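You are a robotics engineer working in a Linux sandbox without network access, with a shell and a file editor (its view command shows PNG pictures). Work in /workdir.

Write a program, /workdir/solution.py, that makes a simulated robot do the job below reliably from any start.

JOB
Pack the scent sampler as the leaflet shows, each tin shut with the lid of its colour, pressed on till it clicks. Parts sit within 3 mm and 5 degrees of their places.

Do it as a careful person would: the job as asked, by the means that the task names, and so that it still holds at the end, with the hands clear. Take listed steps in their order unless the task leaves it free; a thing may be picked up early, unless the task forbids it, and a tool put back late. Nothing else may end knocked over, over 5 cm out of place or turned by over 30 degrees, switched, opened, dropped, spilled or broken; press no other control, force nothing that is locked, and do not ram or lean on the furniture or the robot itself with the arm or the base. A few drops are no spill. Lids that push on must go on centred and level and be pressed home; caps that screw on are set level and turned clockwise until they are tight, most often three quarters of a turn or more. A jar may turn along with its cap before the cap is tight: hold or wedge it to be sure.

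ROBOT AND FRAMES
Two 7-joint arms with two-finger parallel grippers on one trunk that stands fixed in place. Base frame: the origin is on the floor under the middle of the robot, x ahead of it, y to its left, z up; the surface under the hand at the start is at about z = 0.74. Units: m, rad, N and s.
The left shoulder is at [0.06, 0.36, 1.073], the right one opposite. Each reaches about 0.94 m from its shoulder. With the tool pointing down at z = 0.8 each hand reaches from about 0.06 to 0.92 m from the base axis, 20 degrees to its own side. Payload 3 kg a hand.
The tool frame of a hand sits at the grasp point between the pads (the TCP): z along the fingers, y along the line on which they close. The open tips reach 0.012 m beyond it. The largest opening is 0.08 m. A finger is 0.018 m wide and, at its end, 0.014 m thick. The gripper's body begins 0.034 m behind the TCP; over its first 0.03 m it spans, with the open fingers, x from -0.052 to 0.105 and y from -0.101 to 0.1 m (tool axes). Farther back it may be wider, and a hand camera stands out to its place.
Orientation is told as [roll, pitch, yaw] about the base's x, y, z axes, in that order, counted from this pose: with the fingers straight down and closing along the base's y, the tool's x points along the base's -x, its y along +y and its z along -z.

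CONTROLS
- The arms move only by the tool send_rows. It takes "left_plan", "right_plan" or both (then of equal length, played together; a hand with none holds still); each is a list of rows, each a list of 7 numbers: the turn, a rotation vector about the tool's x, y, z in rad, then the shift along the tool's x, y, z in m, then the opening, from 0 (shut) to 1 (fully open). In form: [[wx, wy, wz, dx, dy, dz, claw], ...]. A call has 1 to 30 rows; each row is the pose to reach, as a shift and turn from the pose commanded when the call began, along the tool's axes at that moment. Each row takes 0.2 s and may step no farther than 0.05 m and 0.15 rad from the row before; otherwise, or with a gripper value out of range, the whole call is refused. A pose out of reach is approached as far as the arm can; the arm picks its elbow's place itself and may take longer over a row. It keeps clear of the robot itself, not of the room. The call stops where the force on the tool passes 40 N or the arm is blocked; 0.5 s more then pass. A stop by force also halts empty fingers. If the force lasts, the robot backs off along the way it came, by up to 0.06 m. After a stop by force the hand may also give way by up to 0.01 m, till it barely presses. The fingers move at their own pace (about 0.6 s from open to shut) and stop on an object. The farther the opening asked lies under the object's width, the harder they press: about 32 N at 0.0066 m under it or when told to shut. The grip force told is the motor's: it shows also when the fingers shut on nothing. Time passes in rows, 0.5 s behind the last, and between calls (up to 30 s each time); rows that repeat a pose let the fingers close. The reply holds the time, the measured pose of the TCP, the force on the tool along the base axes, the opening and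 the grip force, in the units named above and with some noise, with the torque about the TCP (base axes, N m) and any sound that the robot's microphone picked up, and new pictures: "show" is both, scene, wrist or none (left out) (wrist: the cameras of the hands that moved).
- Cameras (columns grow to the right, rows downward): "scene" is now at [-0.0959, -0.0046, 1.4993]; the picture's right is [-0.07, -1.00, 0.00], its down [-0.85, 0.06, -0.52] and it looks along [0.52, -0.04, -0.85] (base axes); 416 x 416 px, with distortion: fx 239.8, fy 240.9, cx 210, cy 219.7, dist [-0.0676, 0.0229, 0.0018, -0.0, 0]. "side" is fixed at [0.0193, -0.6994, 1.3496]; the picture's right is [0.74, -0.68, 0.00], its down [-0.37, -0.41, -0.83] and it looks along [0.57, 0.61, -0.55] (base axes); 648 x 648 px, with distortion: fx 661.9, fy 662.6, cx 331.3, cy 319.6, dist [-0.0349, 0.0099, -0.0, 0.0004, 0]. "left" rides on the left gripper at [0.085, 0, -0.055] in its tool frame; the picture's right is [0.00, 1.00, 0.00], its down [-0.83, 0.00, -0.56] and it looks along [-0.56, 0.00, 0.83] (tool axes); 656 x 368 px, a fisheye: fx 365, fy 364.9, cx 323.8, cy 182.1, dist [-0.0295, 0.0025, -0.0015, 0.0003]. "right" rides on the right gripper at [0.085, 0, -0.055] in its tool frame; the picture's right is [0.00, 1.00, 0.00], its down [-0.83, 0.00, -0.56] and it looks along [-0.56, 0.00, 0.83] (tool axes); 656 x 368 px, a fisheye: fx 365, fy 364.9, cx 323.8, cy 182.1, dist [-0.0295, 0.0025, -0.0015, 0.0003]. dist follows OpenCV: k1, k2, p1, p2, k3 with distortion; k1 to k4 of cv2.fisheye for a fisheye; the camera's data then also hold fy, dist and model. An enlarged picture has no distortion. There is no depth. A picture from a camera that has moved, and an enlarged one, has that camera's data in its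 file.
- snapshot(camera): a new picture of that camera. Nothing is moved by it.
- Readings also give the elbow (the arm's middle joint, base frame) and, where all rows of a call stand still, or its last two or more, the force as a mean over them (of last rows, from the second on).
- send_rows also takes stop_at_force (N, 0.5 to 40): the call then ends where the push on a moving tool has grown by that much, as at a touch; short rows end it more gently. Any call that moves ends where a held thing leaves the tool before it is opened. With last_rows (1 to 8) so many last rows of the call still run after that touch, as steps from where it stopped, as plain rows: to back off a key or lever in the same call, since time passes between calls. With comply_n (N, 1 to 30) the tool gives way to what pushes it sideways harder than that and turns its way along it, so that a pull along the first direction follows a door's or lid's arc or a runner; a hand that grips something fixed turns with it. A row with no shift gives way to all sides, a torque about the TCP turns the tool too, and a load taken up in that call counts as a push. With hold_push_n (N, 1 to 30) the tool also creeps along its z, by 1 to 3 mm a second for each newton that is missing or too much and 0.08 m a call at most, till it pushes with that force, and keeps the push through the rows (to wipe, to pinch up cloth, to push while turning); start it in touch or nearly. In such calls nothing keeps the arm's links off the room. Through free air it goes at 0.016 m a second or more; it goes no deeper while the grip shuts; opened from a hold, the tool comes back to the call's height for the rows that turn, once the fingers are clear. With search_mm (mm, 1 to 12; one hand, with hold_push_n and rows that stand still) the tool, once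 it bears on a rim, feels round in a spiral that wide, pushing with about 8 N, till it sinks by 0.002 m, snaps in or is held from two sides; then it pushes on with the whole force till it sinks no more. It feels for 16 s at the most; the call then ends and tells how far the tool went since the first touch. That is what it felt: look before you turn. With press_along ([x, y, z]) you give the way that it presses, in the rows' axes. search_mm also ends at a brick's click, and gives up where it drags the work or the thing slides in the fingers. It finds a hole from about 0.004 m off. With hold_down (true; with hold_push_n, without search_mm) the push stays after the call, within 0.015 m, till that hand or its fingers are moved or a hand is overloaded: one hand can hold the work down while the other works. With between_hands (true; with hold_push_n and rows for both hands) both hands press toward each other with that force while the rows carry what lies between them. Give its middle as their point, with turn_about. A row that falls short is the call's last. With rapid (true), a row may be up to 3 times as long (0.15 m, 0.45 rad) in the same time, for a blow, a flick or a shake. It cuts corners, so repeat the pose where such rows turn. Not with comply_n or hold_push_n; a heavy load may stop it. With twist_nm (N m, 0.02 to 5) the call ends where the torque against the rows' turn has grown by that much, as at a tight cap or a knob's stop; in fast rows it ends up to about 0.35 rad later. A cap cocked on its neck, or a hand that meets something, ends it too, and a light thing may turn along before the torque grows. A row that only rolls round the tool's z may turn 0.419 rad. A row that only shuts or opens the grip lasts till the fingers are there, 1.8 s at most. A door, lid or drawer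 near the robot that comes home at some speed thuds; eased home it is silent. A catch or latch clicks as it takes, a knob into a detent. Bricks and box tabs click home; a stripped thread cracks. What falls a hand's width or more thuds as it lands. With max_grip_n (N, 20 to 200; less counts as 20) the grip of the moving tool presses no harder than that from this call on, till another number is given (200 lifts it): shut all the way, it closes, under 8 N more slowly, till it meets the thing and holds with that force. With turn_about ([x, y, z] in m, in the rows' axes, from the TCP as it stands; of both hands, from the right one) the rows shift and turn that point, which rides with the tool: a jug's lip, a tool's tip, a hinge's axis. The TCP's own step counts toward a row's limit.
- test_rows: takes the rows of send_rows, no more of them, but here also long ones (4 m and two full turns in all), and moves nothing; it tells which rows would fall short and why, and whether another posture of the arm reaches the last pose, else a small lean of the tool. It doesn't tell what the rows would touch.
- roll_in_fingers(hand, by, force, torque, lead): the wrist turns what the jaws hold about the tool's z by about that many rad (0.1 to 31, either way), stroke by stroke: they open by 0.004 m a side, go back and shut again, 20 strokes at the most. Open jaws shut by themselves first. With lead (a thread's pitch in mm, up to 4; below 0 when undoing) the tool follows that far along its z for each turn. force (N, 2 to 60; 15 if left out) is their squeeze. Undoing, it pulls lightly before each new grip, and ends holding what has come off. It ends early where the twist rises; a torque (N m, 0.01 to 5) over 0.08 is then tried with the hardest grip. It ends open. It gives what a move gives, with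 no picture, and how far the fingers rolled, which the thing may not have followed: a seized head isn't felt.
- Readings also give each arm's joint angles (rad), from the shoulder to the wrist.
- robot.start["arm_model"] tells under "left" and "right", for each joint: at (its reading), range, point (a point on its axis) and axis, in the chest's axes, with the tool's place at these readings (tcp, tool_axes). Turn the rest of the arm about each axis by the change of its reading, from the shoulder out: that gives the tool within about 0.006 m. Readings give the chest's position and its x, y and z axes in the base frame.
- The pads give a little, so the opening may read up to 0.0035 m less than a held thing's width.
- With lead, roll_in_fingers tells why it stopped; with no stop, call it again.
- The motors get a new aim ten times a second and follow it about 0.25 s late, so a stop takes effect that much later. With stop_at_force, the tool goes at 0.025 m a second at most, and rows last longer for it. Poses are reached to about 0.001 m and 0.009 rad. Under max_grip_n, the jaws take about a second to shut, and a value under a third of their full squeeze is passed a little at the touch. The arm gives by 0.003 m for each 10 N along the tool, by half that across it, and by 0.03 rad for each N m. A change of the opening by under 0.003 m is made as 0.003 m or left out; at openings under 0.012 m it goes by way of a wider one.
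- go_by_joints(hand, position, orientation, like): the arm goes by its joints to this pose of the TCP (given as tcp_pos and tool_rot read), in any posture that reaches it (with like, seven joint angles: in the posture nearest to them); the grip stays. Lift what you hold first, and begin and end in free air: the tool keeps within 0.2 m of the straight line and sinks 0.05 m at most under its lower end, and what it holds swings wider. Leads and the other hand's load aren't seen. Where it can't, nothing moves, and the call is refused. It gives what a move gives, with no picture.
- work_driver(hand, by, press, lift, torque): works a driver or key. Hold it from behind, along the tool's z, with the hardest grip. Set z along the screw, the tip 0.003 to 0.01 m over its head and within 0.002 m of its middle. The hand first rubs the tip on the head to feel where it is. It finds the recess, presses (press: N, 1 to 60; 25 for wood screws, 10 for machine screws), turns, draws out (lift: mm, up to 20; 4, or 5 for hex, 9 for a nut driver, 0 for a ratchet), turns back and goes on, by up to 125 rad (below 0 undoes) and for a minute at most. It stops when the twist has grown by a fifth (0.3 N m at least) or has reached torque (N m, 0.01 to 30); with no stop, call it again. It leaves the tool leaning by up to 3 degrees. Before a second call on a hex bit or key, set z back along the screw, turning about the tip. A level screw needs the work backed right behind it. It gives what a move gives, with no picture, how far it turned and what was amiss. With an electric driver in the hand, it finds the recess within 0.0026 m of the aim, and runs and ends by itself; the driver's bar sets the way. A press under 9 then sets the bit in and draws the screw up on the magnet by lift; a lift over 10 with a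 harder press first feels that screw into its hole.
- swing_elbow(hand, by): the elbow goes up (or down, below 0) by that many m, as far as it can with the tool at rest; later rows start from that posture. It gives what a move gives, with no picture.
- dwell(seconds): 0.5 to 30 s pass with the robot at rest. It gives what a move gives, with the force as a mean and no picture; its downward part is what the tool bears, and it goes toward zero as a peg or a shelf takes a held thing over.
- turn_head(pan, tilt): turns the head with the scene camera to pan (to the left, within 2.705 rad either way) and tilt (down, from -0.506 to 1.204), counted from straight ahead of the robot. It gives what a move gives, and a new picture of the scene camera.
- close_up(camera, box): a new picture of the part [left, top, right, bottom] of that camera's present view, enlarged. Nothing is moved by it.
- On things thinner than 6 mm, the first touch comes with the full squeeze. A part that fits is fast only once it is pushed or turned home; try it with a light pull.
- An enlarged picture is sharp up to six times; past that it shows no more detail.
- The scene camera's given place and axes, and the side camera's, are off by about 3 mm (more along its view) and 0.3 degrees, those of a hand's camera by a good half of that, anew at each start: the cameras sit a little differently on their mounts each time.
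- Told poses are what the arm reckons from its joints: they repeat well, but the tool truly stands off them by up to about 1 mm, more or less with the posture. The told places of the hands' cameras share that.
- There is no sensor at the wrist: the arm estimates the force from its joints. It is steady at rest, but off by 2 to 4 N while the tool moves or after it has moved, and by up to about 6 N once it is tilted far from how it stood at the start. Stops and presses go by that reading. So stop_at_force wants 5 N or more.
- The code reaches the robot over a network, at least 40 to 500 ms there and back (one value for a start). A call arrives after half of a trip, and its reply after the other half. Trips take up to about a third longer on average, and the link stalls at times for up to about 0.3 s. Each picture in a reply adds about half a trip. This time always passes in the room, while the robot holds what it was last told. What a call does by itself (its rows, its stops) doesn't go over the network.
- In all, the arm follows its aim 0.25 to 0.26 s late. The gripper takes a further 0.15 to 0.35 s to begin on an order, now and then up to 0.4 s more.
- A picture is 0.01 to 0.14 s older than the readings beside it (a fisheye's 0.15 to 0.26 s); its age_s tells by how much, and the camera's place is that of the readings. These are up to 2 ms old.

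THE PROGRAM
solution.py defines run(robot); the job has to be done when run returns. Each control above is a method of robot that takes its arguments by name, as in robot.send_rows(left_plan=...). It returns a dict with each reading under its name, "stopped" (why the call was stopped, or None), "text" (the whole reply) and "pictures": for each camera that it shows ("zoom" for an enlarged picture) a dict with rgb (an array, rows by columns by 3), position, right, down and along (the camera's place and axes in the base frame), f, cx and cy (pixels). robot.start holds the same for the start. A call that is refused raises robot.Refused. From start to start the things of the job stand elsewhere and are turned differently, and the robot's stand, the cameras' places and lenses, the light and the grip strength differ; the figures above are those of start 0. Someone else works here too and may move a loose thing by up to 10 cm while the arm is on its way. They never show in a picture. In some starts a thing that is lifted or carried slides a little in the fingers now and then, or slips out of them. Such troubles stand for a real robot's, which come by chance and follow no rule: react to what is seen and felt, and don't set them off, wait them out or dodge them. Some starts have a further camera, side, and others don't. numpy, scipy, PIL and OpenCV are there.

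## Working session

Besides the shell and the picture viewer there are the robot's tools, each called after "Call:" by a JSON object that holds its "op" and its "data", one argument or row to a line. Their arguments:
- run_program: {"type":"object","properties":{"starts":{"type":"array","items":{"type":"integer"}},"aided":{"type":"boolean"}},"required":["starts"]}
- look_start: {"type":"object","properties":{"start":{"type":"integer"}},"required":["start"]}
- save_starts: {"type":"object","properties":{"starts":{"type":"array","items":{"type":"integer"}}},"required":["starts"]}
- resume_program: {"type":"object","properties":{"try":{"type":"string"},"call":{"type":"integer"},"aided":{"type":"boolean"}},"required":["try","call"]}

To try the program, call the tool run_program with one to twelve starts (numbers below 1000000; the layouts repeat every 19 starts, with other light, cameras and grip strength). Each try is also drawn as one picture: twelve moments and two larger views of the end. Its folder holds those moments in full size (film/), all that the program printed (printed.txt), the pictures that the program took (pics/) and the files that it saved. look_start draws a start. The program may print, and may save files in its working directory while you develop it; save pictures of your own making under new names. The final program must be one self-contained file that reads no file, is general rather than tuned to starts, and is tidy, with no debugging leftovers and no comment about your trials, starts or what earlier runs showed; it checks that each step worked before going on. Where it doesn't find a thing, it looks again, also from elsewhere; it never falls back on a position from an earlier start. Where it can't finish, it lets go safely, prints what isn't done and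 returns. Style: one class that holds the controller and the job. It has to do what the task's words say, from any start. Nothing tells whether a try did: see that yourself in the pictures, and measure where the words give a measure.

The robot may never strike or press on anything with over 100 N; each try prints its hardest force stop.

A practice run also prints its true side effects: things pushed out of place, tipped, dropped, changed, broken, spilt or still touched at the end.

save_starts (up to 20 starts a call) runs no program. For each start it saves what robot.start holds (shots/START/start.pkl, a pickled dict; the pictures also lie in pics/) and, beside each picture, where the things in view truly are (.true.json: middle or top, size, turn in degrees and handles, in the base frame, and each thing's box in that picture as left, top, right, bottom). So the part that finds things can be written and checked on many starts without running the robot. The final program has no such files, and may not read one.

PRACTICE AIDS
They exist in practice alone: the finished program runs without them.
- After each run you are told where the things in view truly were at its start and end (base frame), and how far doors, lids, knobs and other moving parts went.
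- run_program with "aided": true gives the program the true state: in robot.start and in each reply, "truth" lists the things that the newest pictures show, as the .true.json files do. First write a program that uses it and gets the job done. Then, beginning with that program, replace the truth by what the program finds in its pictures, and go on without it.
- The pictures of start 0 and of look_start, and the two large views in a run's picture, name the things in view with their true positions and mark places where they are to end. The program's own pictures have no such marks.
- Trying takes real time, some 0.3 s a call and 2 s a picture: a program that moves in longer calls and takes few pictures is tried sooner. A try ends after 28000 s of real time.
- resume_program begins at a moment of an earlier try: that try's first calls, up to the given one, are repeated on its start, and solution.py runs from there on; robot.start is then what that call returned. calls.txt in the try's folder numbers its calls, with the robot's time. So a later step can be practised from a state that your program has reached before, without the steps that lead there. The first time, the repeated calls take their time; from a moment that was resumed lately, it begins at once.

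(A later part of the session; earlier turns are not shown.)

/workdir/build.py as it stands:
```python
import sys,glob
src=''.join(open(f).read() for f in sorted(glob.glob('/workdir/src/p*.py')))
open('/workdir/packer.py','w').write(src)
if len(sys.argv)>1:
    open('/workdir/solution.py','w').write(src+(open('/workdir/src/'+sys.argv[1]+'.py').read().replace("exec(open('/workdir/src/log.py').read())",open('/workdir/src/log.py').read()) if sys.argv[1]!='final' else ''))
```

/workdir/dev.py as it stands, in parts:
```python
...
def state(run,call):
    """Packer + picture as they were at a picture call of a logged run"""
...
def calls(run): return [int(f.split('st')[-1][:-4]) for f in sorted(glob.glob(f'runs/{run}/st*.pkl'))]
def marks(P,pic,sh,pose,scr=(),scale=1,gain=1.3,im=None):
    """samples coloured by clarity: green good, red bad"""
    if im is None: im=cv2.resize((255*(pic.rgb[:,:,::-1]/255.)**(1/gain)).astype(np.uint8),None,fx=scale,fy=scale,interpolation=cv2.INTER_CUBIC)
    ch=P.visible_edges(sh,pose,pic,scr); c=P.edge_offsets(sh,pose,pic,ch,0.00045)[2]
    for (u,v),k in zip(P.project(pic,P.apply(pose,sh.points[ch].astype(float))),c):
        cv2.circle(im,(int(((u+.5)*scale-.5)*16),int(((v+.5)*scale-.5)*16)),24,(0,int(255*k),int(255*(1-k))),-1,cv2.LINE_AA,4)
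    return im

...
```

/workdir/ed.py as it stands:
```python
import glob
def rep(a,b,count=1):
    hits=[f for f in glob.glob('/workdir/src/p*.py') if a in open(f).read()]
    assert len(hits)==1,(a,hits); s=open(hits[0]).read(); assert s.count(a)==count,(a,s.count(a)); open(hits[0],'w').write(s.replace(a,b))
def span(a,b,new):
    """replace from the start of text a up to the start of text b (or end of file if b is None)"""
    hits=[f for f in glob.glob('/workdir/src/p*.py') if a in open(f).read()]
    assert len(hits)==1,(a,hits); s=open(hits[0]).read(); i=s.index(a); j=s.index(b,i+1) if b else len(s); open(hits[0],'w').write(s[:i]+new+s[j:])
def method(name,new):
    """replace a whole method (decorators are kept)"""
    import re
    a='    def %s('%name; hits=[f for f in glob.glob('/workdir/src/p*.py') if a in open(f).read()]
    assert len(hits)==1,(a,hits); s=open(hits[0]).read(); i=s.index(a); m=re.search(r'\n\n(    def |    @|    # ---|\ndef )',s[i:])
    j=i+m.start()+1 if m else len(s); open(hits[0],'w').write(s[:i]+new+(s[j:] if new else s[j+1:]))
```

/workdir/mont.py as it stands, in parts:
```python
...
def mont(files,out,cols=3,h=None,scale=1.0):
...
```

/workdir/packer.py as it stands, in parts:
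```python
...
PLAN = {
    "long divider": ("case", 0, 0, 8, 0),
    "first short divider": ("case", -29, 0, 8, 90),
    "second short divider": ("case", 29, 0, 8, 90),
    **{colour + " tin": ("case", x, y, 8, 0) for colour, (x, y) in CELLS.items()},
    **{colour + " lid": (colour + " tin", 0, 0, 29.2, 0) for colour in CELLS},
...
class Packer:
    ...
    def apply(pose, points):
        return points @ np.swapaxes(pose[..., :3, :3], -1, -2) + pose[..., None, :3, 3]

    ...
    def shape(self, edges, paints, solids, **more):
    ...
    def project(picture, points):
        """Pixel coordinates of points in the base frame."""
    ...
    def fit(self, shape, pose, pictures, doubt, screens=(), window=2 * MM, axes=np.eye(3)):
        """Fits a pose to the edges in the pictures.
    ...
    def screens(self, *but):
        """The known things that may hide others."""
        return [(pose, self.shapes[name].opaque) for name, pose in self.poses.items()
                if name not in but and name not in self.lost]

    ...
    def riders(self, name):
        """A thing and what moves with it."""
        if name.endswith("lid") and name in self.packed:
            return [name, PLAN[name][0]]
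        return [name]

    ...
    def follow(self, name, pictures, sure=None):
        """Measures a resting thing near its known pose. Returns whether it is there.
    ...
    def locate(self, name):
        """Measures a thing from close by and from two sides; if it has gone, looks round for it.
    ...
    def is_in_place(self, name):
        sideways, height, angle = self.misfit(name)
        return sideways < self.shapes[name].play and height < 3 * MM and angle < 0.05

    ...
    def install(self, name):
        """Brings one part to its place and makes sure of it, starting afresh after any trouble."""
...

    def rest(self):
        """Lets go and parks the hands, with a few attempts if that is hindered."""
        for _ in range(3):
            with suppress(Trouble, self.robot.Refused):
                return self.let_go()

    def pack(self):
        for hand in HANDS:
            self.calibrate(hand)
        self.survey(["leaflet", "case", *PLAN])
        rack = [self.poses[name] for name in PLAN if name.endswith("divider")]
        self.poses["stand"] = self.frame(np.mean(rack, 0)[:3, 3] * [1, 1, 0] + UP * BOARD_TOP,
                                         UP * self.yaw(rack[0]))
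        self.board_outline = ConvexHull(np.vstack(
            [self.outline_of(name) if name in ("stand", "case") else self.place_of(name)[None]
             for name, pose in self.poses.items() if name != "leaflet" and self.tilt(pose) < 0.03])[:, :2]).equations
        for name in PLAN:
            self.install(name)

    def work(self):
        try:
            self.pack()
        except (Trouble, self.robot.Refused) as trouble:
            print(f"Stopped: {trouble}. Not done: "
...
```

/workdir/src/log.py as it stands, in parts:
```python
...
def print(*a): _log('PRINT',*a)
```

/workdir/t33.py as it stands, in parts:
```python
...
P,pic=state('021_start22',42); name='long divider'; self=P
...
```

```bash
cd /workdir && cat > e24.py <<'EOF'
from ed import *
rep('''    def rest(self):''','''    def inspect(self):
        """Looks over what stands in the case, and puts right whatever has shifted since it went in."""
        pictures = self.locate("case")
        for name in [name for name in PLAN if name.endswith(("lid", "pot", "bell"))]:
            if not (self.follow(name, pictures) and self.is_in_place(self.riders(name)[-1])):
                self.install(name)

    def rest(self):''')
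rep('''        for name in PLAN:
            self.install(name)

''','''        for name in PLAN:
            if name == "cover":
                with suppress(Trouble):
                    self.inspect()
            self.install(name)

''')
EOF
python e24.py && python build.py log && python -c "import solution" && echo ok; cat truth19.txt | head -30; df -h /workdir | tail -1; du -sh runs
```

```text
ok
==  0 ['scene', 'left', 'right', 'side']
   case cover [0.62, -0.312, 0.787] [0.194, 0.136, 0.071] 80.0 0 [0.752, 0.823]
   green lid [0.433, 0.258, 0.757] [0.053, 0.053, 0.01] -90.0 0 [0.752, 0.762]
   green tin [0.538, 0.168, 0.77] [0.048, 0.048, 0.036] -90.0 0 [0.752, 0.788]
   long divider [0.493, -0.362, 0.769] [0.176, 0.004, 0.022] -90.0 0 [0.758, 0.78]
   match pot [0.486, 0.077, 0.772] [0.045, 0.045, 0.04] 1.0 0 [0.752, 0.792]
   orange lid [0.433, 0.003, 0.757] [0.053, 0.053, 0.01] -90.0 0 [0.752, 0.762]
   orange tin [0.645, 0.267, 0.77] [0.048, 0.048, 0.036] -14.0 0 [0.752, 0.788]
   pink lid [0.39, 0.08, 0.757] [0.053, 0.053, 0.01] 139.0 0 [0.752, 0.762]
   pink tin [0.512, 0.251, 0.77] [0.048, 0.048, 0.036] -113.0 0 [0.752, 0.788]
   purple lid [0.433, 0.173, 0.757] [0.053, 0.053, 0.01] -90.0 0 [0.752, 0.762]
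   purple tin [0.641, 0.181, 0.77] [0.048, 0.048, 0.036] 151.0 0 [0.752, 0.788]
   sampler board [0.533, -0.092, 0.746] [0.8, 0.33, 0.012] -90.0 0 [0.74, 0.752]
   sampler case [0.565, -0.092, 0.767] [0.2, 0.158, 0.03] -90.0 0 [0.752, 0.782]
   short divider [0.413, -0.362, 0.769] [0.118, 0.004, 0.022] -90.0 0 [0.758, 0.78]
   short divider [0.453, -0.362, 0.769] [0.118, 0.004, 0.022] -90.0 0 [0.758, 0.78]
   snuffer bell [0.603, 0.062, 0.772] [0.045, 0.045, 0.04] 163.0 0 [0.752, 0.792]
==  1 ['scene', 'left', 'right', 'side']
   case cover [0.733, -0.386, 0.785] [0.194, 0.136, 0.071] 102.0 5 [0.74, 0.83]
   divider stand [0.503, -0.312, 0.758] [0.09, 0.11, 0.013] -90.0 0 [0.752, 0.765]
   green lid [0.483, 0.308, 0.757] [0.053, 0.053, 0.01] -90.0 0 [0.752, 0.762]
   green tin [0.588, 0.218, 0.77] [0.048, 0.048, 0.036] -90.0 0 [0.752, 0.788]
   long divider [0.543, -0.312, 0.769] [0.176, 0.004, 0.022] -90.0 0 [0.758, 0.78]
   match pot [0.62, 0.117, 0.772] [0.045, 0.045, 0.04] -88.0 0 [0.752, 0.792]
   orange lid [0.523, 0.054, 0.757] [0.053, 0.053, 0.01] 156.0 0 [0.752, 0.762]
   orange tin [0.694, 0.305, 0.77] [0.048, 0.048, 0.036] 134.0 0 [0.752, 0.788]
   pink lid [0.526, 0.138, 0.757] [0.053, 0.053, 0.01] -90.0 0 [0.752, 0.762]
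   pink tin [0.588, 0.303, 0.77] [0.048, 0.048, 0.036] -90.0 0 [0.752, 0.788]
   purple lid [0.483, 0.223, 0.757] [0.053, 0.053, 0.01] -90.0 0 [0.752, 0.762]
   purple tin [0.691, 0.218, 0.77] [0.048, 0.048, 0.036] -94.0 0 [0.752, 0.788]
/dev/vda        252G  3.7G   78G   5% /
2.2G	runs
```

Call:
{"op": "run_program", "data": {
  "starts": [46,47,48,49,50,57],
  "aided": true
}}

```text
start 46: the program ran to its end; ended at 1205 s after 564 calls; force stops 0; side effects: none; picture: runs/024_start46/film.png
truly, at the start (base frame, m): sampler case middle [0.565, -0.092, 0.767], turned -90.0 degrees; long divider middle [0.493, -0.362, 0.769], turned -90.0 degrees; short divider middle [0.413, -0.362, 0.769], turned -90.0 degrees; short divider middle [0.453, -0.362, 0.769], turned -90.0 degrees; pink tin middle [0.538, 0.253, 0.77], turned -90.0 degrees; green tin middle [0.538, 0.168, 0.77], turned -90.0 degrees; orange tin middle [0.677, 0.259, 0.77], turned -69.0 degrees; purple tin middle [0.656, 0.146, 0.77], turned 104.0 degrees; match pot middle [0.559, 0.096, 0.772], turned 8.0 degrees; snuffer bell middle [0.628, 0.078, 0.772], turned -90.0 degrees; case cover middle [0.67, -0.444, 0.785], turned 15.0 degrees; pink lid middle [0.433, 0.088, 0.757], turned -90.0 degrees; green lid middle [0.435, 0.271, 0.757], turned 77.0 degrees; orange lid middle [0.419, 0.008, 0.757], turned -30.0 degrees; purple lid middle [0.433, 0.173, 0.757], turned -90.0 degrees; sampler board middle [0.533, -0.092, 0.746], turned -90.0 degrees
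truly, at the end (base frame, m): sampler case middle [0.565, -0.092, 0.767], turned -90.0 degrees; long divider middle [0.574, -0.093, 0.771], turned -90.0 degrees; short divider middle [0.574, -0.122, 0.771], turned 180.0 degrees; short divider middle [0.574, -0.063, 0.771], turned 0.0 degrees; pink tin middle [0.544, -0.033, 0.778], turned -91.0 degrees; green tin middle [0.543, -0.15, 0.778], turned -90.0 degrees; orange tin middle [0.601, -0.15, 0.778], turned -90.0 degrees; purple tin middle [0.602, -0.035, 0.778], turned -92.0 degrees; match pot middle [0.544, -0.092, 0.78], turned 14.0 degrees; snuffer bell middle [0.602, -0.093, 0.78], turned -54.0 degrees; case cover middle [0.573, -0.093, 0.795], turned 90.0 degrees; pink lid middle [0.544, -0.033, 0.794], turned -90.0 degrees; green lid middle [0.543, -0.15, 0.794], turned 68.0 degrees; orange lid middle [0.601, -0.15, 0.794], turned -34.0 degrees; purple lid middle [0.602, -0.035, 0.794], turned -93.0 degrees; divider stand middle [0.45, -0.362, 0.758], turned -90.0 degrees

start 47: the program ran to its end; ended at 1460 s after 737 calls; force stops 0; side effects: none; picture: runs/024_start47/film.png
truly, at the start (base frame, m): sampler case middle [0.688, -0.2, 0.767], turned -74.0 degrees; long divider middle [0.593, -0.462, 0.769], turned -90.0 degrees; short divider middle [0.513, -0.462, 0.769], turned -90.0 degrees; short divider middle [0.553, -0.462, 0.769], turned -90.0 degrees; pink tin middle [0.638, 0.153, 0.77], turned -90.0 degrees; green tin middle [0.649, 0.066, 0.77], turned -36.0 degrees; orange tin middle [0.728, 0.153, 0.77], turned -90.0 degrees; purple tin middle [0.728, 0.068, 0.77], turned -90.0 degrees; match pot middle [0.795, 0.082, 0.772], turned -81.0 degrees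; snuffer bell middle [0.778, -0.023, 0.772], turned 89.0 degrees; case cover middle [0.711, -0.523, 0.787], turned 82.0 degrees; pink lid middle [0.637, -0.034, 0.757], turned -75.0 degrees; green lid middle [0.527, 0.127, 0.757], turned 35.0 degrees; orange lid middle [0.533, -0.097, 0.757], turned -90.0 degrees; purple lid middle [0.545, 0.001, 0.757], turned 133.0 degrees; divider stand middle [0.553, -0.462, 0.758], turned -90.0 degrees
truly, at the end (base frame, m): sampler case middle [0.689, -0.201, 0.767], turned -74.0 degrees; long divider middle [0.697, -0.199, 0.771], turned 106.0 degrees; short divider middle [0.704, -0.227, 0.771], turned 16.0 degrees; short divider middle [0.689, -0.171, 0.771], turned 16.0 degrees; pink tin middle [0.654, -0.152, 0.778], turned -76.0 degrees; green tin middle [0.684, -0.263, 0.778], turned -74.0 degrees; orange tin middle [0.741, -0.248, 0.778], turned -74.0 degrees; purple tin middle [0.708, -0.137, 0.778], turned -74.0 degrees; match pot middle [0.669, -0.207, 0.78], turned 144.0 degrees; snuffer bell middle [0.725, -0.192, 0.78], turned 92.0 degrees; case cover middle [0.697, -0.2, 0.795], turned 106.0 degrees; pink lid middle [0.654, -0.152, 0.794], turned -79.0 degrees; green lid middle [0.684, -0.263, 0.794], turned 37.0 degrees; orange lid middle [0.741, -0.248, 0.794], turned -89.0 degrees; purple lid middle [0.708, -0.137, 0.794], turned 133.0 degrees; divider stand middle [0.554, -0.462, 0.758], turned -90.0 degrees

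start 48: the program ran to its end; ended at 1763 s after 755 calls; force stops 0; side effects: none; picture: runs/024_start48/film.png
truly, at the start (base frame, m): sampler case middle [0.715, -0.192, 0.767], turned -90.0 degrees; long divider middle [0.643, -0.462, 0.769], turned -90.0 degrees; short divider middle [0.563, -0.462, 0.769], turned -90.0 degrees; short divider middle [0.603, -0.462, 0.769], turned -90.0 degrees; pink tin middle [0.656, 0.153, 0.77], turned 62.0 degrees; green tin middle [0.704, 0.067, 0.77], turned 167.0 degrees; orange tin middle [0.787, 0.15, 0.77], turned 86.0 degrees; purple tin middle [0.844, 0.068, 0.77], turned 107.0 degrees; match pot middle [0.688, -0.022, 0.772], turned -90.0 degrees; snuffer bell middle [0.83, -0.05, 0.772], turned -158.0 degrees; case cover middle [0.817, -0.511, 0.787], turned -161.0 degrees; pink lid middle [0.583, -0.012, 0.757], turned -90.0 degrees; green lid middle [0.539, 0.164, 0.757], turned -87.0 degrees; orange lid middle [0.542, -0.093, 0.757], turned -159.0 degrees; purple lid middle [0.583, 0.073, 0.757], turned -90.0 degrees; sampler board middle [0.683, -0.192, 0.746], turned -90.0 degrees
truly, at the end (base frame, m): sampler case middle [0.716, -0.191, 0.767], turned -90.0 degrees; long divider middle [0.724, -0.191, 0.771], turned 90.0 degrees; short divider middle [0.724, -0.22, 0.771], turned 180.0 degrees; short divider middle [0.724, -0.162, 0.771], turned 0.0 degrees; pink tin middle [0.695, -0.134, 0.778], turned -89.0 degrees; green tin middle [0.694, -0.25, 0.778], turned -90.0 degrees; orange tin middle [0.752, -0.25, 0.778], turned -90.0 degrees; purple tin middle [0.752, -0.134, 0.778], turned -90.0 degrees; match pot middle [0.694, -0.192, 0.78], turned -92.0 degrees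; snuffer bell middle [0.753, -0.192, 0.78], turned -160.0 degrees; case cover middle [0.724, -0.191, 0.795], turned -90.0 degrees; pink lid middle [0.695, -0.134, 0.794], turned -90.0 degrees; green lid middle [0.694, -0.25, 0.794], turned -88.0 degrees; orange lid middle [0.752, -0.25, 0.794], turned -162.0 degrees; purple lid middle [0.752, -0.134, 0.794], turned -90.0 degrees; divider stand middle [0.602, -0.462, 0.758], turned -90.0 degrees

start 49: the program ran to its end; ended at 1075 s after 495 calls; force stops 0; side effects: none; picture: runs/024_start49/film.png
truly, at the start (base frame, m): sampler case middle [0.632, 0.024, 0.767], turned 5.0 degrees; long divider middle [0.543, -0.262, 0.769], turned -90.0 degrees; short divider middle [0.463, -0.262, 0.769], turned -90.0 degrees; short divider middle [0.503, -0.262, 0.769], turned -90.0 degrees; pink tin middle [0.588, 0.353, 0.77], turned -90.0 degrees; green tin middle [0.609, 0.266, 0.77], turned 0.0 degrees; orange tin middle [0.722, 0.354, 0.77], turned 80.0 degrees; purple tin middle [0.719, 0.263, 0.77], turned -65.0 degrees; match pot middle [0.564, 0.167, 0.772], turned 176.0 degrees; snuffer bell middle [0.667, 0.162, 0.772], turned -36.0 degrees; case cover middle [0.658, -0.272, 0.787], turned -90.0 degrees; pink lid middle [0.449, 0.191, 0.757], turned 11.0 degrees; green lid middle [0.483, 0.358, 0.757], turned -90.0 degrees; orange lid middle [0.483, 0.103, 0.757], turned -90.0 degrees; purple lid middle [0.499, 0.282, 0.757], turned 56.0 degrees; sampler board middle [0.583, 0.008, 0.746], turned -90.0 degrees
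truly, at the end (base frame, m): sampler case middle [0.632, 0.024, 0.767], turned 5.0 degrees; long divider middle [0.631, 0.033, 0.771], turned -175.0 degrees; short divider middle [0.603, 0.03, 0.771], turned -85.0 degrees; short divider middle [0.66, 0.035, 0.771], turned -86.0 degrees; pink tin middle [0.575, -0.002, 0.778], turned 3.0 degrees; green tin middle [0.69, 0.008, 0.778], turned 5.0 degrees; orange tin middle [0.685, 0.067, 0.778], turned 4.0 degrees; purple tin middle [0.57, 0.055, 0.778], turned 4.0 degrees; match pot middle [0.633, 0.002, 0.78], turned 178.0 degrees; snuffer bell middle [0.628, 0.061, 0.78], turned -30.0 degrees; case cover middle [0.631, 0.033, 0.795], turned 5.0 degrees; pink lid middle [0.575, -0.002, 0.794], turned 15.0 degrees; green lid middle [0.69, 0.008, 0.794], turned -100.0 degrees; orange lid middle [0.685, 0.067, 0.794], turned -85.0 degrees; purple lid middle [0.57, 0.055, 0.794], turned 45.0 degrees; divider stand middle [0.505, -0.262, 0.758], turned -90.0 degrees

start 50: the program ran to its end; ended at 1043 s after 531 calls; force stops 0; side effects: none; picture: runs/024_start50/film.png
truly, at the start (base frame, m): sampler case middle [0.639, -0.097, 0.767], turned -10.0 degrees; long divider middle [0.543, -0.312, 0.769], turned -90.0 degrees; short divider middle [0.463, -0.312, 0.769], turned -90.0 degrees; short divider middle [0.503, -0.312, 0.769], turned -90.0 degrees; pink tin middle [0.588, 0.303, 0.77], turned -90.0 degrees; green tin middle [0.588, 0.218, 0.77], turned -90.0 degrees; orange tin middle [0.703, 0.305, 0.77], turned -145.0 degrees; purple tin middle [0.678, 0.218, 0.77], turned -90.0 degrees; match pot middle [0.588, 0.128, 0.772], turned -90.0 degrees; snuffer bell middle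 [0.659, 0.061, 0.772], turned -87.0 degrees; case cover middle [0.658, -0.322, 0.787], turned -90.0 degrees; pink lid middle [0.447, 0.151, 0.757], turned -166.0 degrees; green lid middle [0.496, 0.307, 0.757], turned -157.0 degrees; orange lid middle [0.469, 0.062, 0.757], turned -125.0 degrees; purple lid middle [0.483, 0.223, 0.757], turned -90.0 degrees; divider stand middle [0.503, -0.312, 0.758], turned -90.0 degrees
truly, at the end (base frame, m): sampler case middle [0.639, -0.097, 0.767], turned -10.0 degrees; long divider middle [0.641, -0.089, 0.771], turned 170.0 degrees; short divider middle [0.612, -0.084, 0.771], turned -100.0 degrees; short divider middle [0.669, -0.093, 0.771], turned 80.0 degrees; pink tin middle [0.578, -0.109, 0.778], turned -9.0 degrees; green tin middle [0.691, -0.127, 0.778], turned -10.0 degrees; orange tin middle [0.702, -0.071, 0.778], turned -11.0 degrees; purple tin middle [0.588, -0.052, 0.778], turned -9.0 degrees; match pot middle [0.636, -0.118, 0.78], turned -86.0 degrees; snuffer bell middle [0.644, -0.06, 0.78], turned -83.0 degrees; case cover middle [0.641, -0.089, 0.795], turned -10.0 degrees; pink lid middle [0.578, -0.109, 0.794], turned -177.0 degrees; green lid middle [0.691, -0.127, 0.794], turned 146.0 degrees; orange lid middle [0.702, -0.071, 0.794], turned -122.0 degrees; purple lid middle [0.588, -0.052, 0.794], turned -98.0 degrees; divider stand middle [0.503, -0.312, 0.758], turned -90.0 degrees

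start 57: the program ran to its end; ended at 1258 s after 591 calls; force stops 0; side effects: none; picture: runs/024_start57/film.png
truly, at the start (base frame, m): sampler case middle [0.565, -0.092, 0.767], turned -90.0 degrees; long divider middle [0.493, -0.362, 0.769], turned -90.0 degrees; short divider middle [0.413, -0.362, 0.769], turned -90.0 degrees; short divider middle [0.453, -0.362, 0.769], turned -90.0 degrees; pink tin middle [0.512, 0.251, 0.77], turned -113.0 degrees; green tin middle [0.538, 0.168, 0.77], turned -90.0 degrees; orange tin middle [0.645, 0.267, 0.77], turned -14.0 degrees; purple tin middle [0.641, 0.181, 0.77], turned 151.0 degrees; match pot middle [0.486, 0.077, 0.772], turned 1.0 degrees; snuffer bell middle [0.603, 0.062, 0.772], turned 163.0 degrees; case cover middle [0.62, -0.312, 0.787], turned 80.0 degrees; pink lid middle [0.39, 0.08, 0.757], turned 139.0 degrees; green lid middle [0.433, 0.258, 0.757], turned -90.0 degrees; orange lid middle [0.433, 0.003, 0.757], turned -90.0 degrees; purple lid middle [0.433, 0.173, 0.757], turned -90.0 degrees; sampler leaflet middle [0.836, -0.172, 0.873], turned -86.0 degrees
truly, at the end (base frame, m): sampler case middle [0.565, -0.089, 0.767], turned -90.0 degrees; long divider middle [0.573, -0.089, 0.771], turned -90.0 degrees; short divider middle [0.574, -0.118, 0.771], turned 0.0 degrees; short divider middle [0.573, -0.061, 0.771], turned 0.0 degrees; pink tin middle [0.543, -0.032, 0.778], turned -90.0 degrees; green tin middle [0.543, -0.147, 0.778], turned -90.0 degrees; orange tin middle [0.601, -0.147, 0.778], turned -90.0 degrees; purple tin middle [0.602, -0.032, 0.778], turned -90.0 degrees; match pot middle [0.544, -0.089, 0.78], turned -1.0 degrees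; snuffer bell middle [0.601, -0.089, 0.78], turned 162.0 degrees; case cover middle [0.574, -0.089, 0.795], turned 90.0 degrees; pink lid middle [0.543, -0.032, 0.794], turned 139.0 degrees; green lid middle [0.543, -0.147, 0.794], turned -88.0 degrees; orange lid middle [0.601, -0.147, 0.794], turned -90.0 degrees; purple lid middle [0.602, -0.032, 0.794], turned -90.0 degrees; divider stand middle [0.45, -0.362, 0.758], turned -90.0 degrees
```

```bash
cd /workdir && python sm.py '024*' && cat > chk.py <<'EOF'
"""chk.py: paste-free final check from the run folder's result text"""
import sys,glob,os
for pat in sys.argv[1:]:
  for run in sorted(glob.glob('runs/'+pat)):
    print(run,[f for f in os.listdir(run) if not f.startswith('st')])
    break
EOF
python chk.py '024*'
```

```text
024_start46 | 11 lod R 2 | 40 fid R SHORT@60 18 22 -0 | 79 sed R-stage -3 R 2 | 132 put R 0 | 162 ort L -0 | 192 grt L 0 | 219 pit L 0 | 245 pul L 0 snap | 283 orl L 1 snap | 320 grl L 1 snap | 360 pil L 1 snap | 399 map L 0 | 425 snb L [439 the snuffer bell slipped out] look_round@441 <sn.56 t111/t113> NOT[ 9.6 23.3 1951.9] L-stage 2 L>-stage 1 R -0 | 532 coc R 3 work t 1205 cpu 156
024_start47 | 11 lod R-stage -2 L> SHORT@67 13 14 [83 the long divider is upside down] 1 L> SHORT@128 10 -1 | 154 fid R-stage [168 the first short divider slipped out] look_round@171 <fi.89 t0/t0> R 21 22 0 | 213 sed R -1 | 245 put R -0 | 271 ort L-stage 0 R 0 | 319 grt R -1 | 345 pit R [359 the pink tin slipped out] look_round@362 <pi.90 t0/t0> L 2 | 394 pul R 1 snap | 434 orl R 1 snap | 472 grl R 1 snap | 511 pil R 1 snap | 548 map L-stage [563 the match pot slipped out] look_round@566 <ma.72 t90/t90> drag@579 drag@590 L>-stage -0 L-stage 0 R 0 | 675 snb R -0 | 707 coc R 0 work t 1460 cpu 195
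024_start48 | 11 lod R [21 the fingers met something beside the long divider] R [34 the fingers met something beside the long divider] R> [71 the long divider is upside down] 0 L> -1 | 130 fid R-stage -3 R -0 | 181 sed R 20 6 6 18 18 15 [228 the second short divider does not go into its place] 0 R -0 | 272 put L-stage -0 R -0 | 327 ort L-stage -0 R 0 | 381 grt R 0 | 406 pit R [427 the pink tin is no longer there] <pi.86 t0/t0> R -0 NOT[2.1 0. 0.1] R -0 | 482 pul R 1 snap | 520 orl R 1 snap | 558 grl R 1 snap | 596 pil R 1 snap NOT[2.5 0. 6.7] centre_tin@634 | 648 map R -0 | 674 snb R -0 NOT[3. 0. 0.] R -0 | 726 coc R 0 work t 1763 cpu 199
024_start49 | 11 lod R -0 | 43 fid R -0 | 75 sed R 21 21 22 22 0 | 118 put L -0 | 146 ort L -0 | 173 grt L -0 | 203 pit L 0 | 230 pul L 1 snap | 267 orl L 1 snap | 305 grl L 1 snap | 345 pil L 1 snap | 383 map L [397 the match pot slipped out] look_round@400 <ma.93 t0/t0> L 0 | 432 snb L -0 | 465 coc R -0 work t 1075 cpu 140
024_start50 | 11 lod R-stage -2 R 0 | 59 fid R 0 | 89 sed R-stage -3 R 0 | 139 put L -0 | 166 ort L -0 | 193 grt R -0 | 222 pit L 0 | 250 pul L 1 snap | 289 orl L 1 snap | 328 grl L 1 snap | 367 pil L 1 snap | 405 map L -0 | 431 snb L 0 NOT[2.2 0. 0. ] L 0 NOT[2.2 0. 0. ] L -0 | 502 coc R 0 work t 1043 cpu 150
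024_start57 | 11 lod R -0 | 40 fid R SHORT@60 0 NOT[ 1.7 22. 3141.6] L> 11 12 22 12 [124 the first short divider does not go into its place] 1 R> -1 | 184 sed R-stage -3 L -0 | 241 put L 0 | 271 ort L 0 | 297 grt L 0 | 324 pit L -0 | 350 pul L 1 snap | 388 orl L 2 snap | 425 grl L 2 snap | 465 pil L 1 snap | 504 map L 0 | 530 snb L 0 | 563 coc <co.72 t0/t0> R 1 work t 1258 cpu 145
runs/024_start46 ['end.pkl', 'log.txt', 'film', 'calls.txt', 'solution.py', 'printed.txt', 'pics', 'film.png']
```

View /workdir/runs/024_start48/film.png

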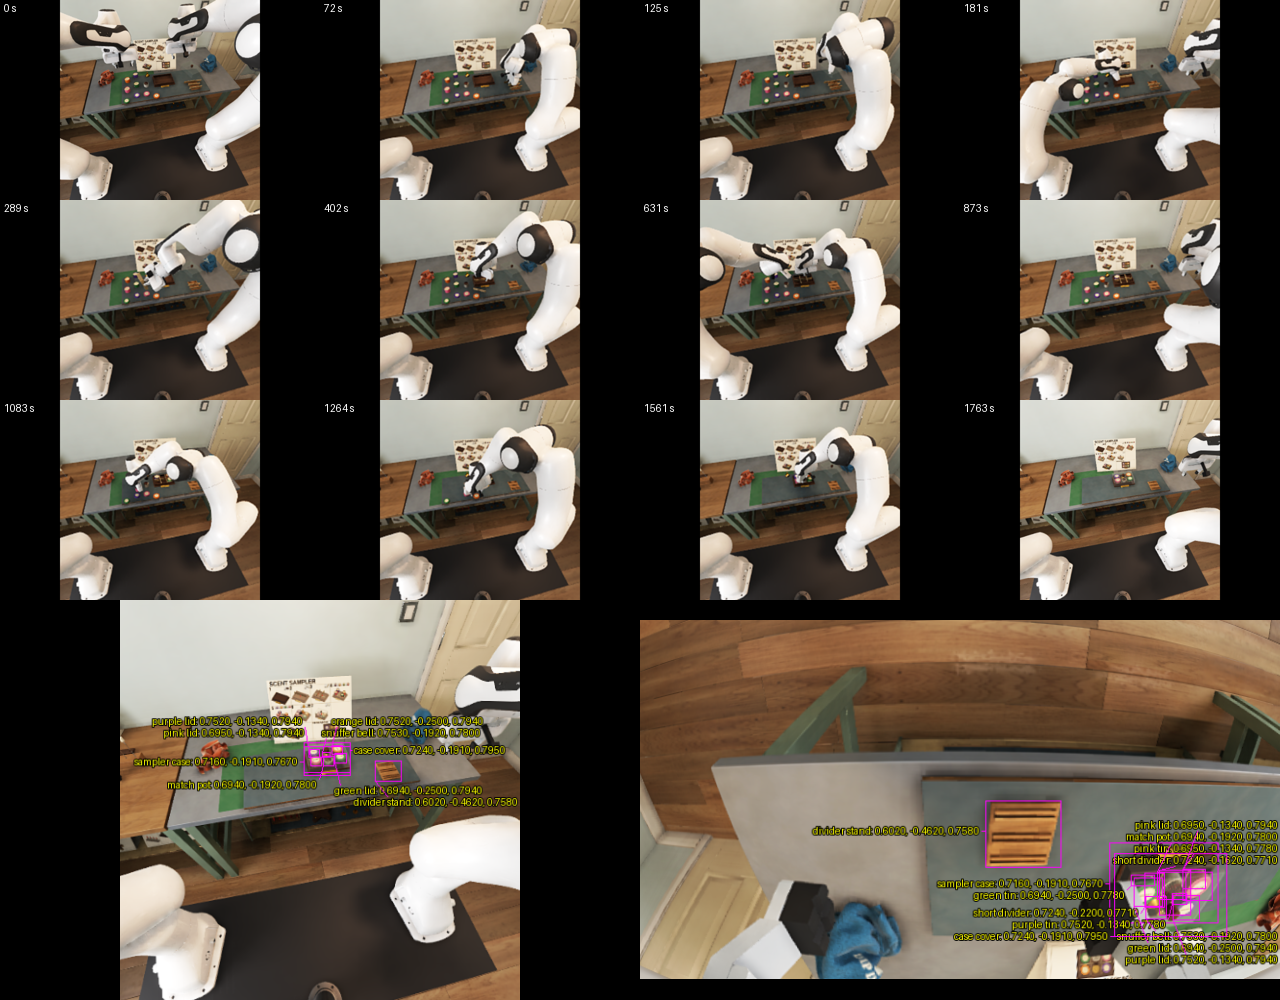

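```bash
cd /workdir && sed -n 1,200p runs/024_start47/log.txt | awk '$1>=11 && $1<=154' | grep -v "call  \|swing" | cut -c1-190 | head -120
```

```text
 11  seek leaflet s0.76 [ 941.8 -286.8  884.8] y-95.1 t0.0
 11  seek case s0.72 [ 689.2 -200.5  767. ] y-73.6 t0.0 |err [ 1.2 -0.5  0. ] y0 t0
 11  seek long divider s0.72 [ 593.5 -465.   763. ] y90.0 t0.0 |err [ 0.5 -3.  -6. ] y0 t0
 11  seek first short divider s0.86 [ 553.  -465.6  763. ] y90.2 t0.0 |err [-0.  -3.6 -6. ] y0 t0
 11  seek second short divider s0.60 [ 511.9 -462.9  769. ] y90.3 t0.0 |err [-1.1 -0.9  0. ] y0 t0
 11  seek purple tin s0.71 [727.6  68.1 770. ] y-1.0 t0.0 |err [-0.4  0.1 -0. ] y89 t0
 11  seek orange tin s0.81 [727.9 154.2 770. ] y-0.3 t0.0 |err [-0.1  1.2 -0. ] y90 t0
 11  seek green tin s0.72 [648.6  66.  770. ] y-1.4 t0.0 |err [-0.4  0.  -0. ] y35 t0
 11  seek pink tin s0.80 [637.3 153.9 770. ] y-0.1 t0.0 |err [-0.7  0.9 -0. ] y90 t0
 11  seek purple lid s0.84 [543.9   0.4 757.2] y1.3 t0.0 |err [-1.1 -0.6  0.2] y-132 t0
 11  seek orange lid s0.84 [532.3 -97.5 757.2] y0.6 t0.0 |err [-0.7 -0.5  0.2] y91 t0
 11  seek green lid s0.85 [525.9 127.2 757.2] y0.4 t0.0 |err [-1.1  0.2  0.2] y-35 t0
 11  seek pink lid s0.84 [636.2 -34.2 757.2] y1.4 t0.0 |err [-0.8 -0.2  0.2] y76 t0
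 11  seek match pot s0.90 [795.4  83.2 772. ] y-3.5 t0.0 |err [0.4 1.2 0. ] y78 t0
 11  seek snuffer bell s0.79 [778.6 -22.2 772. ] y-1.9 t0.0 |err [0.6 0.8 0. ] y-91 t0
 11  seek cover s0.75 [ 710.2 -523.4  787.5] y82.3 t0.0 |err [-0.8 -0.4  0.5] y0 t0
 11 install long divider
 17  refit long divider e0.76 p0.99 n148 [ 596.  -460.4  763.5] y90.2 t0.1 |err [ 3.   1.6 -5.5] y0 t0
 17  refit long divider e0.84 p0.97 n144 [ 594.6 -464.3  763. ] y90.0 t0.0 |err [ 1.6 -2.3 -6. ] y0 t0
 17  refit long divider e0.77 p0.98 n296 [ 595.1 -465.2  763.7] y90.0 t0.0 |err [ 2.1 -3.2 -5.3] y0 t0
 17  notch_votes 0.5
 17  notch_votes 1.5
 17  route right final=False cost 2.5 pick [ 595.  -391.   773.9] lean 0 yaw -90 drop [ 570.1 -294.2  773.9] lean 0 yaw 90 room 4.9 10.0
 21  refit long divider e0.84 p0.96 n120 [ 593.  -463.8  762.9] y90.1 t0.0 |err [-0.  -1.8 -6.1] y0 t0
 23  close_on gap 4.0
 28  refit long divider e0.91 p0.87 n54 [ 571.6 -217.9  835.4] y-90.3 t0.1 |err [ 0.6  6.1 -5.6] y-0 t0
 30  set_down short by -2.0 off [-0.3 -0.6] turn [ 0.3 -0.1  0.2]
 38  refit long divider e0.66 p0.99 n173 [ 568.5 -221.2  762.9] y-89.8 t0.0 |err [-0.5  5.8 -0.1] y0 t0
 38  refit long divider e0.93 p0.97 n173 [ 569.2 -223.   762.9] y-89.9 t0.0 |err [ 0.2  4.  -0.1] y0 t0
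 38  refit long divider e0.80 p0.98 n346 [ 568.9 -222.1  762.9] y-89.9 t0.0 |err [-0.1  4.9 -0.1] y0 t0
 38  notch_votes -1.2
 38  notch_votes 0.6
 38  route left> final=True cost -1.5 pick [ 568.7 -155.7  774. ] lean 0 yaw -90 drop [ 692.6 -183.9  782. ] lean 0 yaw -74 room 10.0 10.0
 43  refit long divider e0.89 p0.96 n91 [ 569.9 -223.2  763.1] y-89.7 t180.0 |err [0.9 3.8 0.1] y0 t0
 45  close_on gap 3.0
 46  hand_over right
 50   refit long divider e0.77 p0.54 n48 [ 468.8   -0.1 1001.1] y-106.9 t72.1 |err [0.8 0.9 6.1] y2 t107
 53   refit long divider e0.80 p0.82 n114 [469.1  -0.1 999.5] y-107.6 t72.0 |err [1.1 0.9 4.5] y1 t106
 55   refit long divider e0.86 p0.97 n114 [468.7  -0.7 995.7] y-107.5 t72.0 |err [0.7 0.3 0.7] y1 t106
 57   close_on gap 3.0
 65  refit case e0.72 p0.98 n322 [ 687.7 -197.3  766.6] y-73.7 t0.0 |err [-0.3  2.7 -0.4] y0 t0
 67  SHORT left [531.3 -60.1 986.3] to [ 549.9 -137.4  977.4] [ 0.2  0.3  0.5  2.  -0.4  0.7  0.6] left hand would fall short: row 1 (row 1: the arm would meet the other arm; short by 0.079 
 69  refit case e0.71 p0.98 n125 [ 690.1 -198.4  767. ] y-73.6 t0.0 |err [2.1 1.6 0. ] y0 t0
 69  refit long divider e0.76 p0.85 n179 [ 697.2 -198.4  815.4] y106.1 t1.7 |err [ 0.2 -1.4  0.4] y0 t178
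 69  notch_votes 0.4
 71  set_down short by 13.0 off [ 0.9 -0.3] turn [ 0.3  0.1 -0. ]
 75  refit case e0.70 p0.98 n330 [ 687.7 -197.6  766.5] y-73.7 t0.0 |err [-0.3  2.4 -0.5] y0 t0
 76  refit case e0.72 p0.98 n119 [ 690.  -198.4  767.1] y-73.6 t0.0 |err [2.  1.6 0.1] y0 t0
 76  refit long divider e0.69 p0.85 n179 [ 693.7 -192.5  817.1] y106.2 t1.0 |err [-0.3  0.5  3.1] y0 t173
 76  notch_votes -0.3
 78  set_down short by 13.7 off [-0.2  1.2] turn [0.3 0.  0. ]
 82  refit case e0.72 p0.98 n322 [ 687.7 -197.5  766.1] y-73.7 t0.1 |err [-0.3  2.5 -0.9] y0 t0
 83  refit case e0.74 p0.97 n120 [ 690.  -198.7  767.1] y-73.6 t0.5 |err [2.  1.3 0.1] y0 t0
 83  refit long divider e0.75 p0.85 n184 [ 695.2 -194.7  817.2] y106.2 t1.1 |err [0.2 2.3 3.2] y0 t174
 83  notch_votes -0.7
 83  PRINT Trying again: the long divider is upside down
 83  let_go 
 87   refit long divider e0.87 p0.74 n96 [ 570.5 -251.6  802.9] y119.8 t0.1 |err [-0.5  2.4  1.9] y-0 t175
 89   set_down short by 0.6 off [0.4 0.8] turn [-0.5 -0.3  0.2]
100  refit long divider e0.91 p0.99 n173 [ 571.2 -251.5  762.8] y120.2 t0.0 |err [ 0.2 -0.5 -0.2] y0 t180
100  refit long divider e0.92 p0.99 n185 [ 571.3 -248.9  762.9] y120.2 t0.0 |err [ 0.3  2.1 -0.1] y0 t180
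100  refit long divider e0.92 p0.99 n358 [ 571.2 -250.2  762.9] y120.2 t0.0 |err [ 0.2  0.8 -0.1] y0 t180
100  notch_votes -2.9
100  notch_votes -1.2
100  route left> final=True cost -1.3 pick [ 537.9 -192.8  774. ] lean 0 yaw -60 drop [ 691.2 -180.8  782. ] lean 0 yaw -74 room 10.0 10.0
105  refit long divider e0.94 p0.96 n97 [ 572.2 -250.9  763.1] y120.2 t180.0 |err [1.2 0.1 0.1] y0 t180
107  close_on gap 3.2
108  hand_over right
112   refit long divider e0.92 p0.66 n51 [ 470.2   -0.8 1001.2] y58.9 t110.1 |err [1.2 4.2 3.2] y-3 t114
115   refit long divider e0.87 p0.97 n169 [468.1   0.4 998.8] y59.6 t110.6 |err [-0.9  5.4  0.8] y-2 t114
117   refit long divider e0.90 p0.97 n169 [468.3   0.6 998.7] y60.0 t110.7 |err [-0.7  5.6  0.7] y-3 t114
119   close_on gap 4.0
126  refit case e0.69 p0.98 n326 [ 687.7 -197.6  766.4] y-73.8 t0.0 |err [-0.3  2.4 -0.6] y0 t0
128  SHORT left [527.4 -47.3 988.1] to [ 549.2 -134.7  978. ] [ 0.2  0.3  0.5  2.1 -0.3  0.7  0.6] left hand would fall short: row 1 (row 1: the arm would meet the other arm; short by 0.091 
130  refit case e0.70 p0.98 n125 [ 689.6 -198.9  767.5] y-73.7 t0.0 |err [1.6 1.1 0.5] y0 t0
130  refit long divider e0.64 p0.96 n193 [ 695.8 -194.4  818.2] y-74.0 t1.2 |err [-0.2  1.6 -3.8] y0 t3
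130  notch_votes 0.4
132  set_down short by 9.9 off [0.  0.6] turn [-0.2  0.1  0.3]
136  refit case e0.70 p0.98 n331 [ 688.1 -198.8  766.2] y-73.8 t0.1 |err [-0.9  2.2 -0.8] y0 t0
137  refit case e0.70 p0.95 n127 [ 689.8 -199.8  767.6] y-73.7 t0.2 |err [0.8 1.2 0.6] y0 t0
137  refit long divider e0.90 p0.96 n151 [ 695.7 -194.5  821.6] y-73.8 t4.3 |err [-0.3  2.5 -0.4] y0 t4
137  notch_votes -0.0
140  refit case e0.71 p0.98 n312 [ 688.3 -198.9  766.4] y-73.8 t0.0 |err [-0.7  2.1 -0.6] y0 t0
141  refit case e0.76 p0.97 n109 [ 690.2 -200.2  766.8] y-73.7 t0.0 |err [ 1.2  0.8 -0.2] y0 t0
141  refit long divider e0.91 p0.95 n140 [ 696.2 -196.8  816.8] y-73.9 t0.4 |err [ 0.2  2.2 -0.2] y0 t0
141  notch_votes -0.0
143  set_down short by -0.7 off [ 0.1 -0.1] turn [0.1 0.2 0.2]
154  refit case e0.74 p0.98 n210 [ 688.3 -200.4  766.8] y-73.7 t0.0 |err [-0.7  0.6 -0.2] y0 t0
154  refit case e0.75 p0.98 n210 [ 688.3 -200.2  766.5] y-73.8 t0.3 |err [-0.7  0.8 -0.5] y0 t0
154  refit case e0.84 p0.98 n253 [ 688.7 -198.9  766.1] y-73.8 t0.3 |err [-0.3  2.1 -0.9] y0 t0
154  refit long divider e0.90 p0.95 n292 [ 696.  -198.   770.9] y-73.5 t0.0 |err [-0.   1.  -0.1] y1 t0
154  notch_votes 4.4
154  notch_votes -0.2
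154  is_in_place True [0.1 0.  5. ]
154 install first short divider
```

```bash
cd /workdir && cat t17.py; cat t19.py; cat mont.py; python -c "
from dev import *
print(calls('024_start47')[:40])"
```

```text
from dev import *
import sys
ims=[]
for a in sys.argv[2:]:
    run,c=a.split(':'); P,pic=state(run,int(c))
    ims.append(draw(P,pic,[(P.shapes[n],P.poses[n],P.screens(n)) for n in P.poses if n not in('stand',)]))
mont(ims,'v/a.png',len(ims),scale=float(sys.argv[1]))
from dev import *
import sys
run=sys.argv[1]; ims=[]
for a in sys.argv[3:]:
    c,n=a.split(':'); P,pic=state(run,int(c))
    n=[k for k in P.shapes if k[:2]+k.split()[-1][0]==n][0]
    sh=P.shapes[n]; f=P.fit(sh,P.poses[n],[pic],[.003,.003,.0003,.002,.002,.01],P.screens(n))
    print(c,n,f.edges,f.paint,np.round((f.pose-P.poses[n])[:3,3]*1000,1))
    pts=P.apply(f.pose,sh.spots.astype(float)); cc,rr,ins=P.pixels(pic,pts); sw=P.showing(sh,f.pose[None],pic)[1][0]&ins&~P.hidden(pic.position,pts,[(f.pose,sh.opaque),*pic.screens,*P.screens(n)])
    hsv=cv2.cvtColor(cv2.GaussianBlur(pic.rgb,(0,0),1)/255,cv2.COLOR_RGB2HSV); print(np.round(hsv[rr[sw],cc[sw]],2).tolist())
    ims.append(marks(P,pic,sh,f.pose,P.screens(n),gain=1.0))
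mont(ims,'v/a.png',len(ims),scale=float(sys.argv[2]))
import sys,cv2,numpy as np
def mont(files,out,cols=3,h=None,scale=1.0):
    ims=[cv2.imread(f) if isinstance(f,str) else f for f in files]
    ims=[cv2.resize(i,None,fx=scale,fy=scale,interpolation=cv2.INTER_CUBIC if scale>1 else cv2.INTER_AREA) for i in ims]
    H=max(i.shape[0] for i in ims);W=max(i.shape[1] for i in ims)
    rows=(len(ims)+cols-1)//cols
    M=np.zeros((rows*H,cols*W,3),np.uint8)
    for k,i in enumerate(ims):
        r,c=divmod(k,cols);M[r*H:r*H+i.shape[0],c*W:c*W+i.shape[1]]=i
        if isinstance(files[k],str): cv2.putText(M,files[k].split('/')[-1][:-4],(c*W+3,r*H+14),0,0.5,(0,255,255),1)
    cv2.imwrite(out,M)
if __name__=='__main__':
    mont(sys.argv[4:],sys.argv[1],int(sys.argv[2]),scale=float(sys.argv[3]))
[1, 2, 4, 6, 9, 11, 13, 14, 17, 21, 28, 34, 35, 38, 43, 50, 53, 55, 64, 65, 69, 74, 75, 76, 81, 82, 83, 87, 96, 97, 100, 105, 112, 115, 117, 125, 126, 130, 135, 136]
```

```bash
cd /workdir && cat > t38.py <<'EOF'
"""t38.py SCALE COLS name run:call ... : marks of the fitted slat (as in state) beside true pose dots"""
from dev import *
import sys
ims=[]
for a in sys.argv[4:]:
    run,c=a.split(':'); P,pic=state(run,int(c)); n=[k for k in P.shapes if k[:2]+k.split()[-1][0]==sys.argv[3]][0]
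    sh=P.shapes[n]; f=P.fit(sh,P.poses[n],[pic],[.003,.003,.001,.002,.002,.01],P.screens(n))
    print(a,round(f.edges,2),f.count,pic.rgb.shape)
    im=marks(P,pic,sh,f.pose,P.screens(n),gain=1.2)
    uv=P.project(pic,P.apply(f.pose,sh.corners)); lo=np.clip(uv.min(0)-40,0,None).astype(int); hi=(uv.max(0)+40).astype(int)
    im=im[lo[1]:hi[1],lo[0]:hi[0]]; s=min(620/im.shape[1],620/im.shape[0]); ims.append(cv2.resize(im,None,fx=s,fy=s,interpolation=cv2.INTER_CUBIC))
mont(ims,'v/a.png',int(sys.argv[2]),scale=float(sys.argv[1]))
EOF
python t38.py 1 2 lod 024_start47:14 024_start47:17 024_start47:35 024_start47:38
```

```text
024_start47:14 0.44 148 (656, 656, 3)
024_start47:17 0.85 144 (656, 656, 3)
024_start47:35 0.66 173 (656, 656, 3)
024_start47:38 0.93 173 (656, 656, 3)
```

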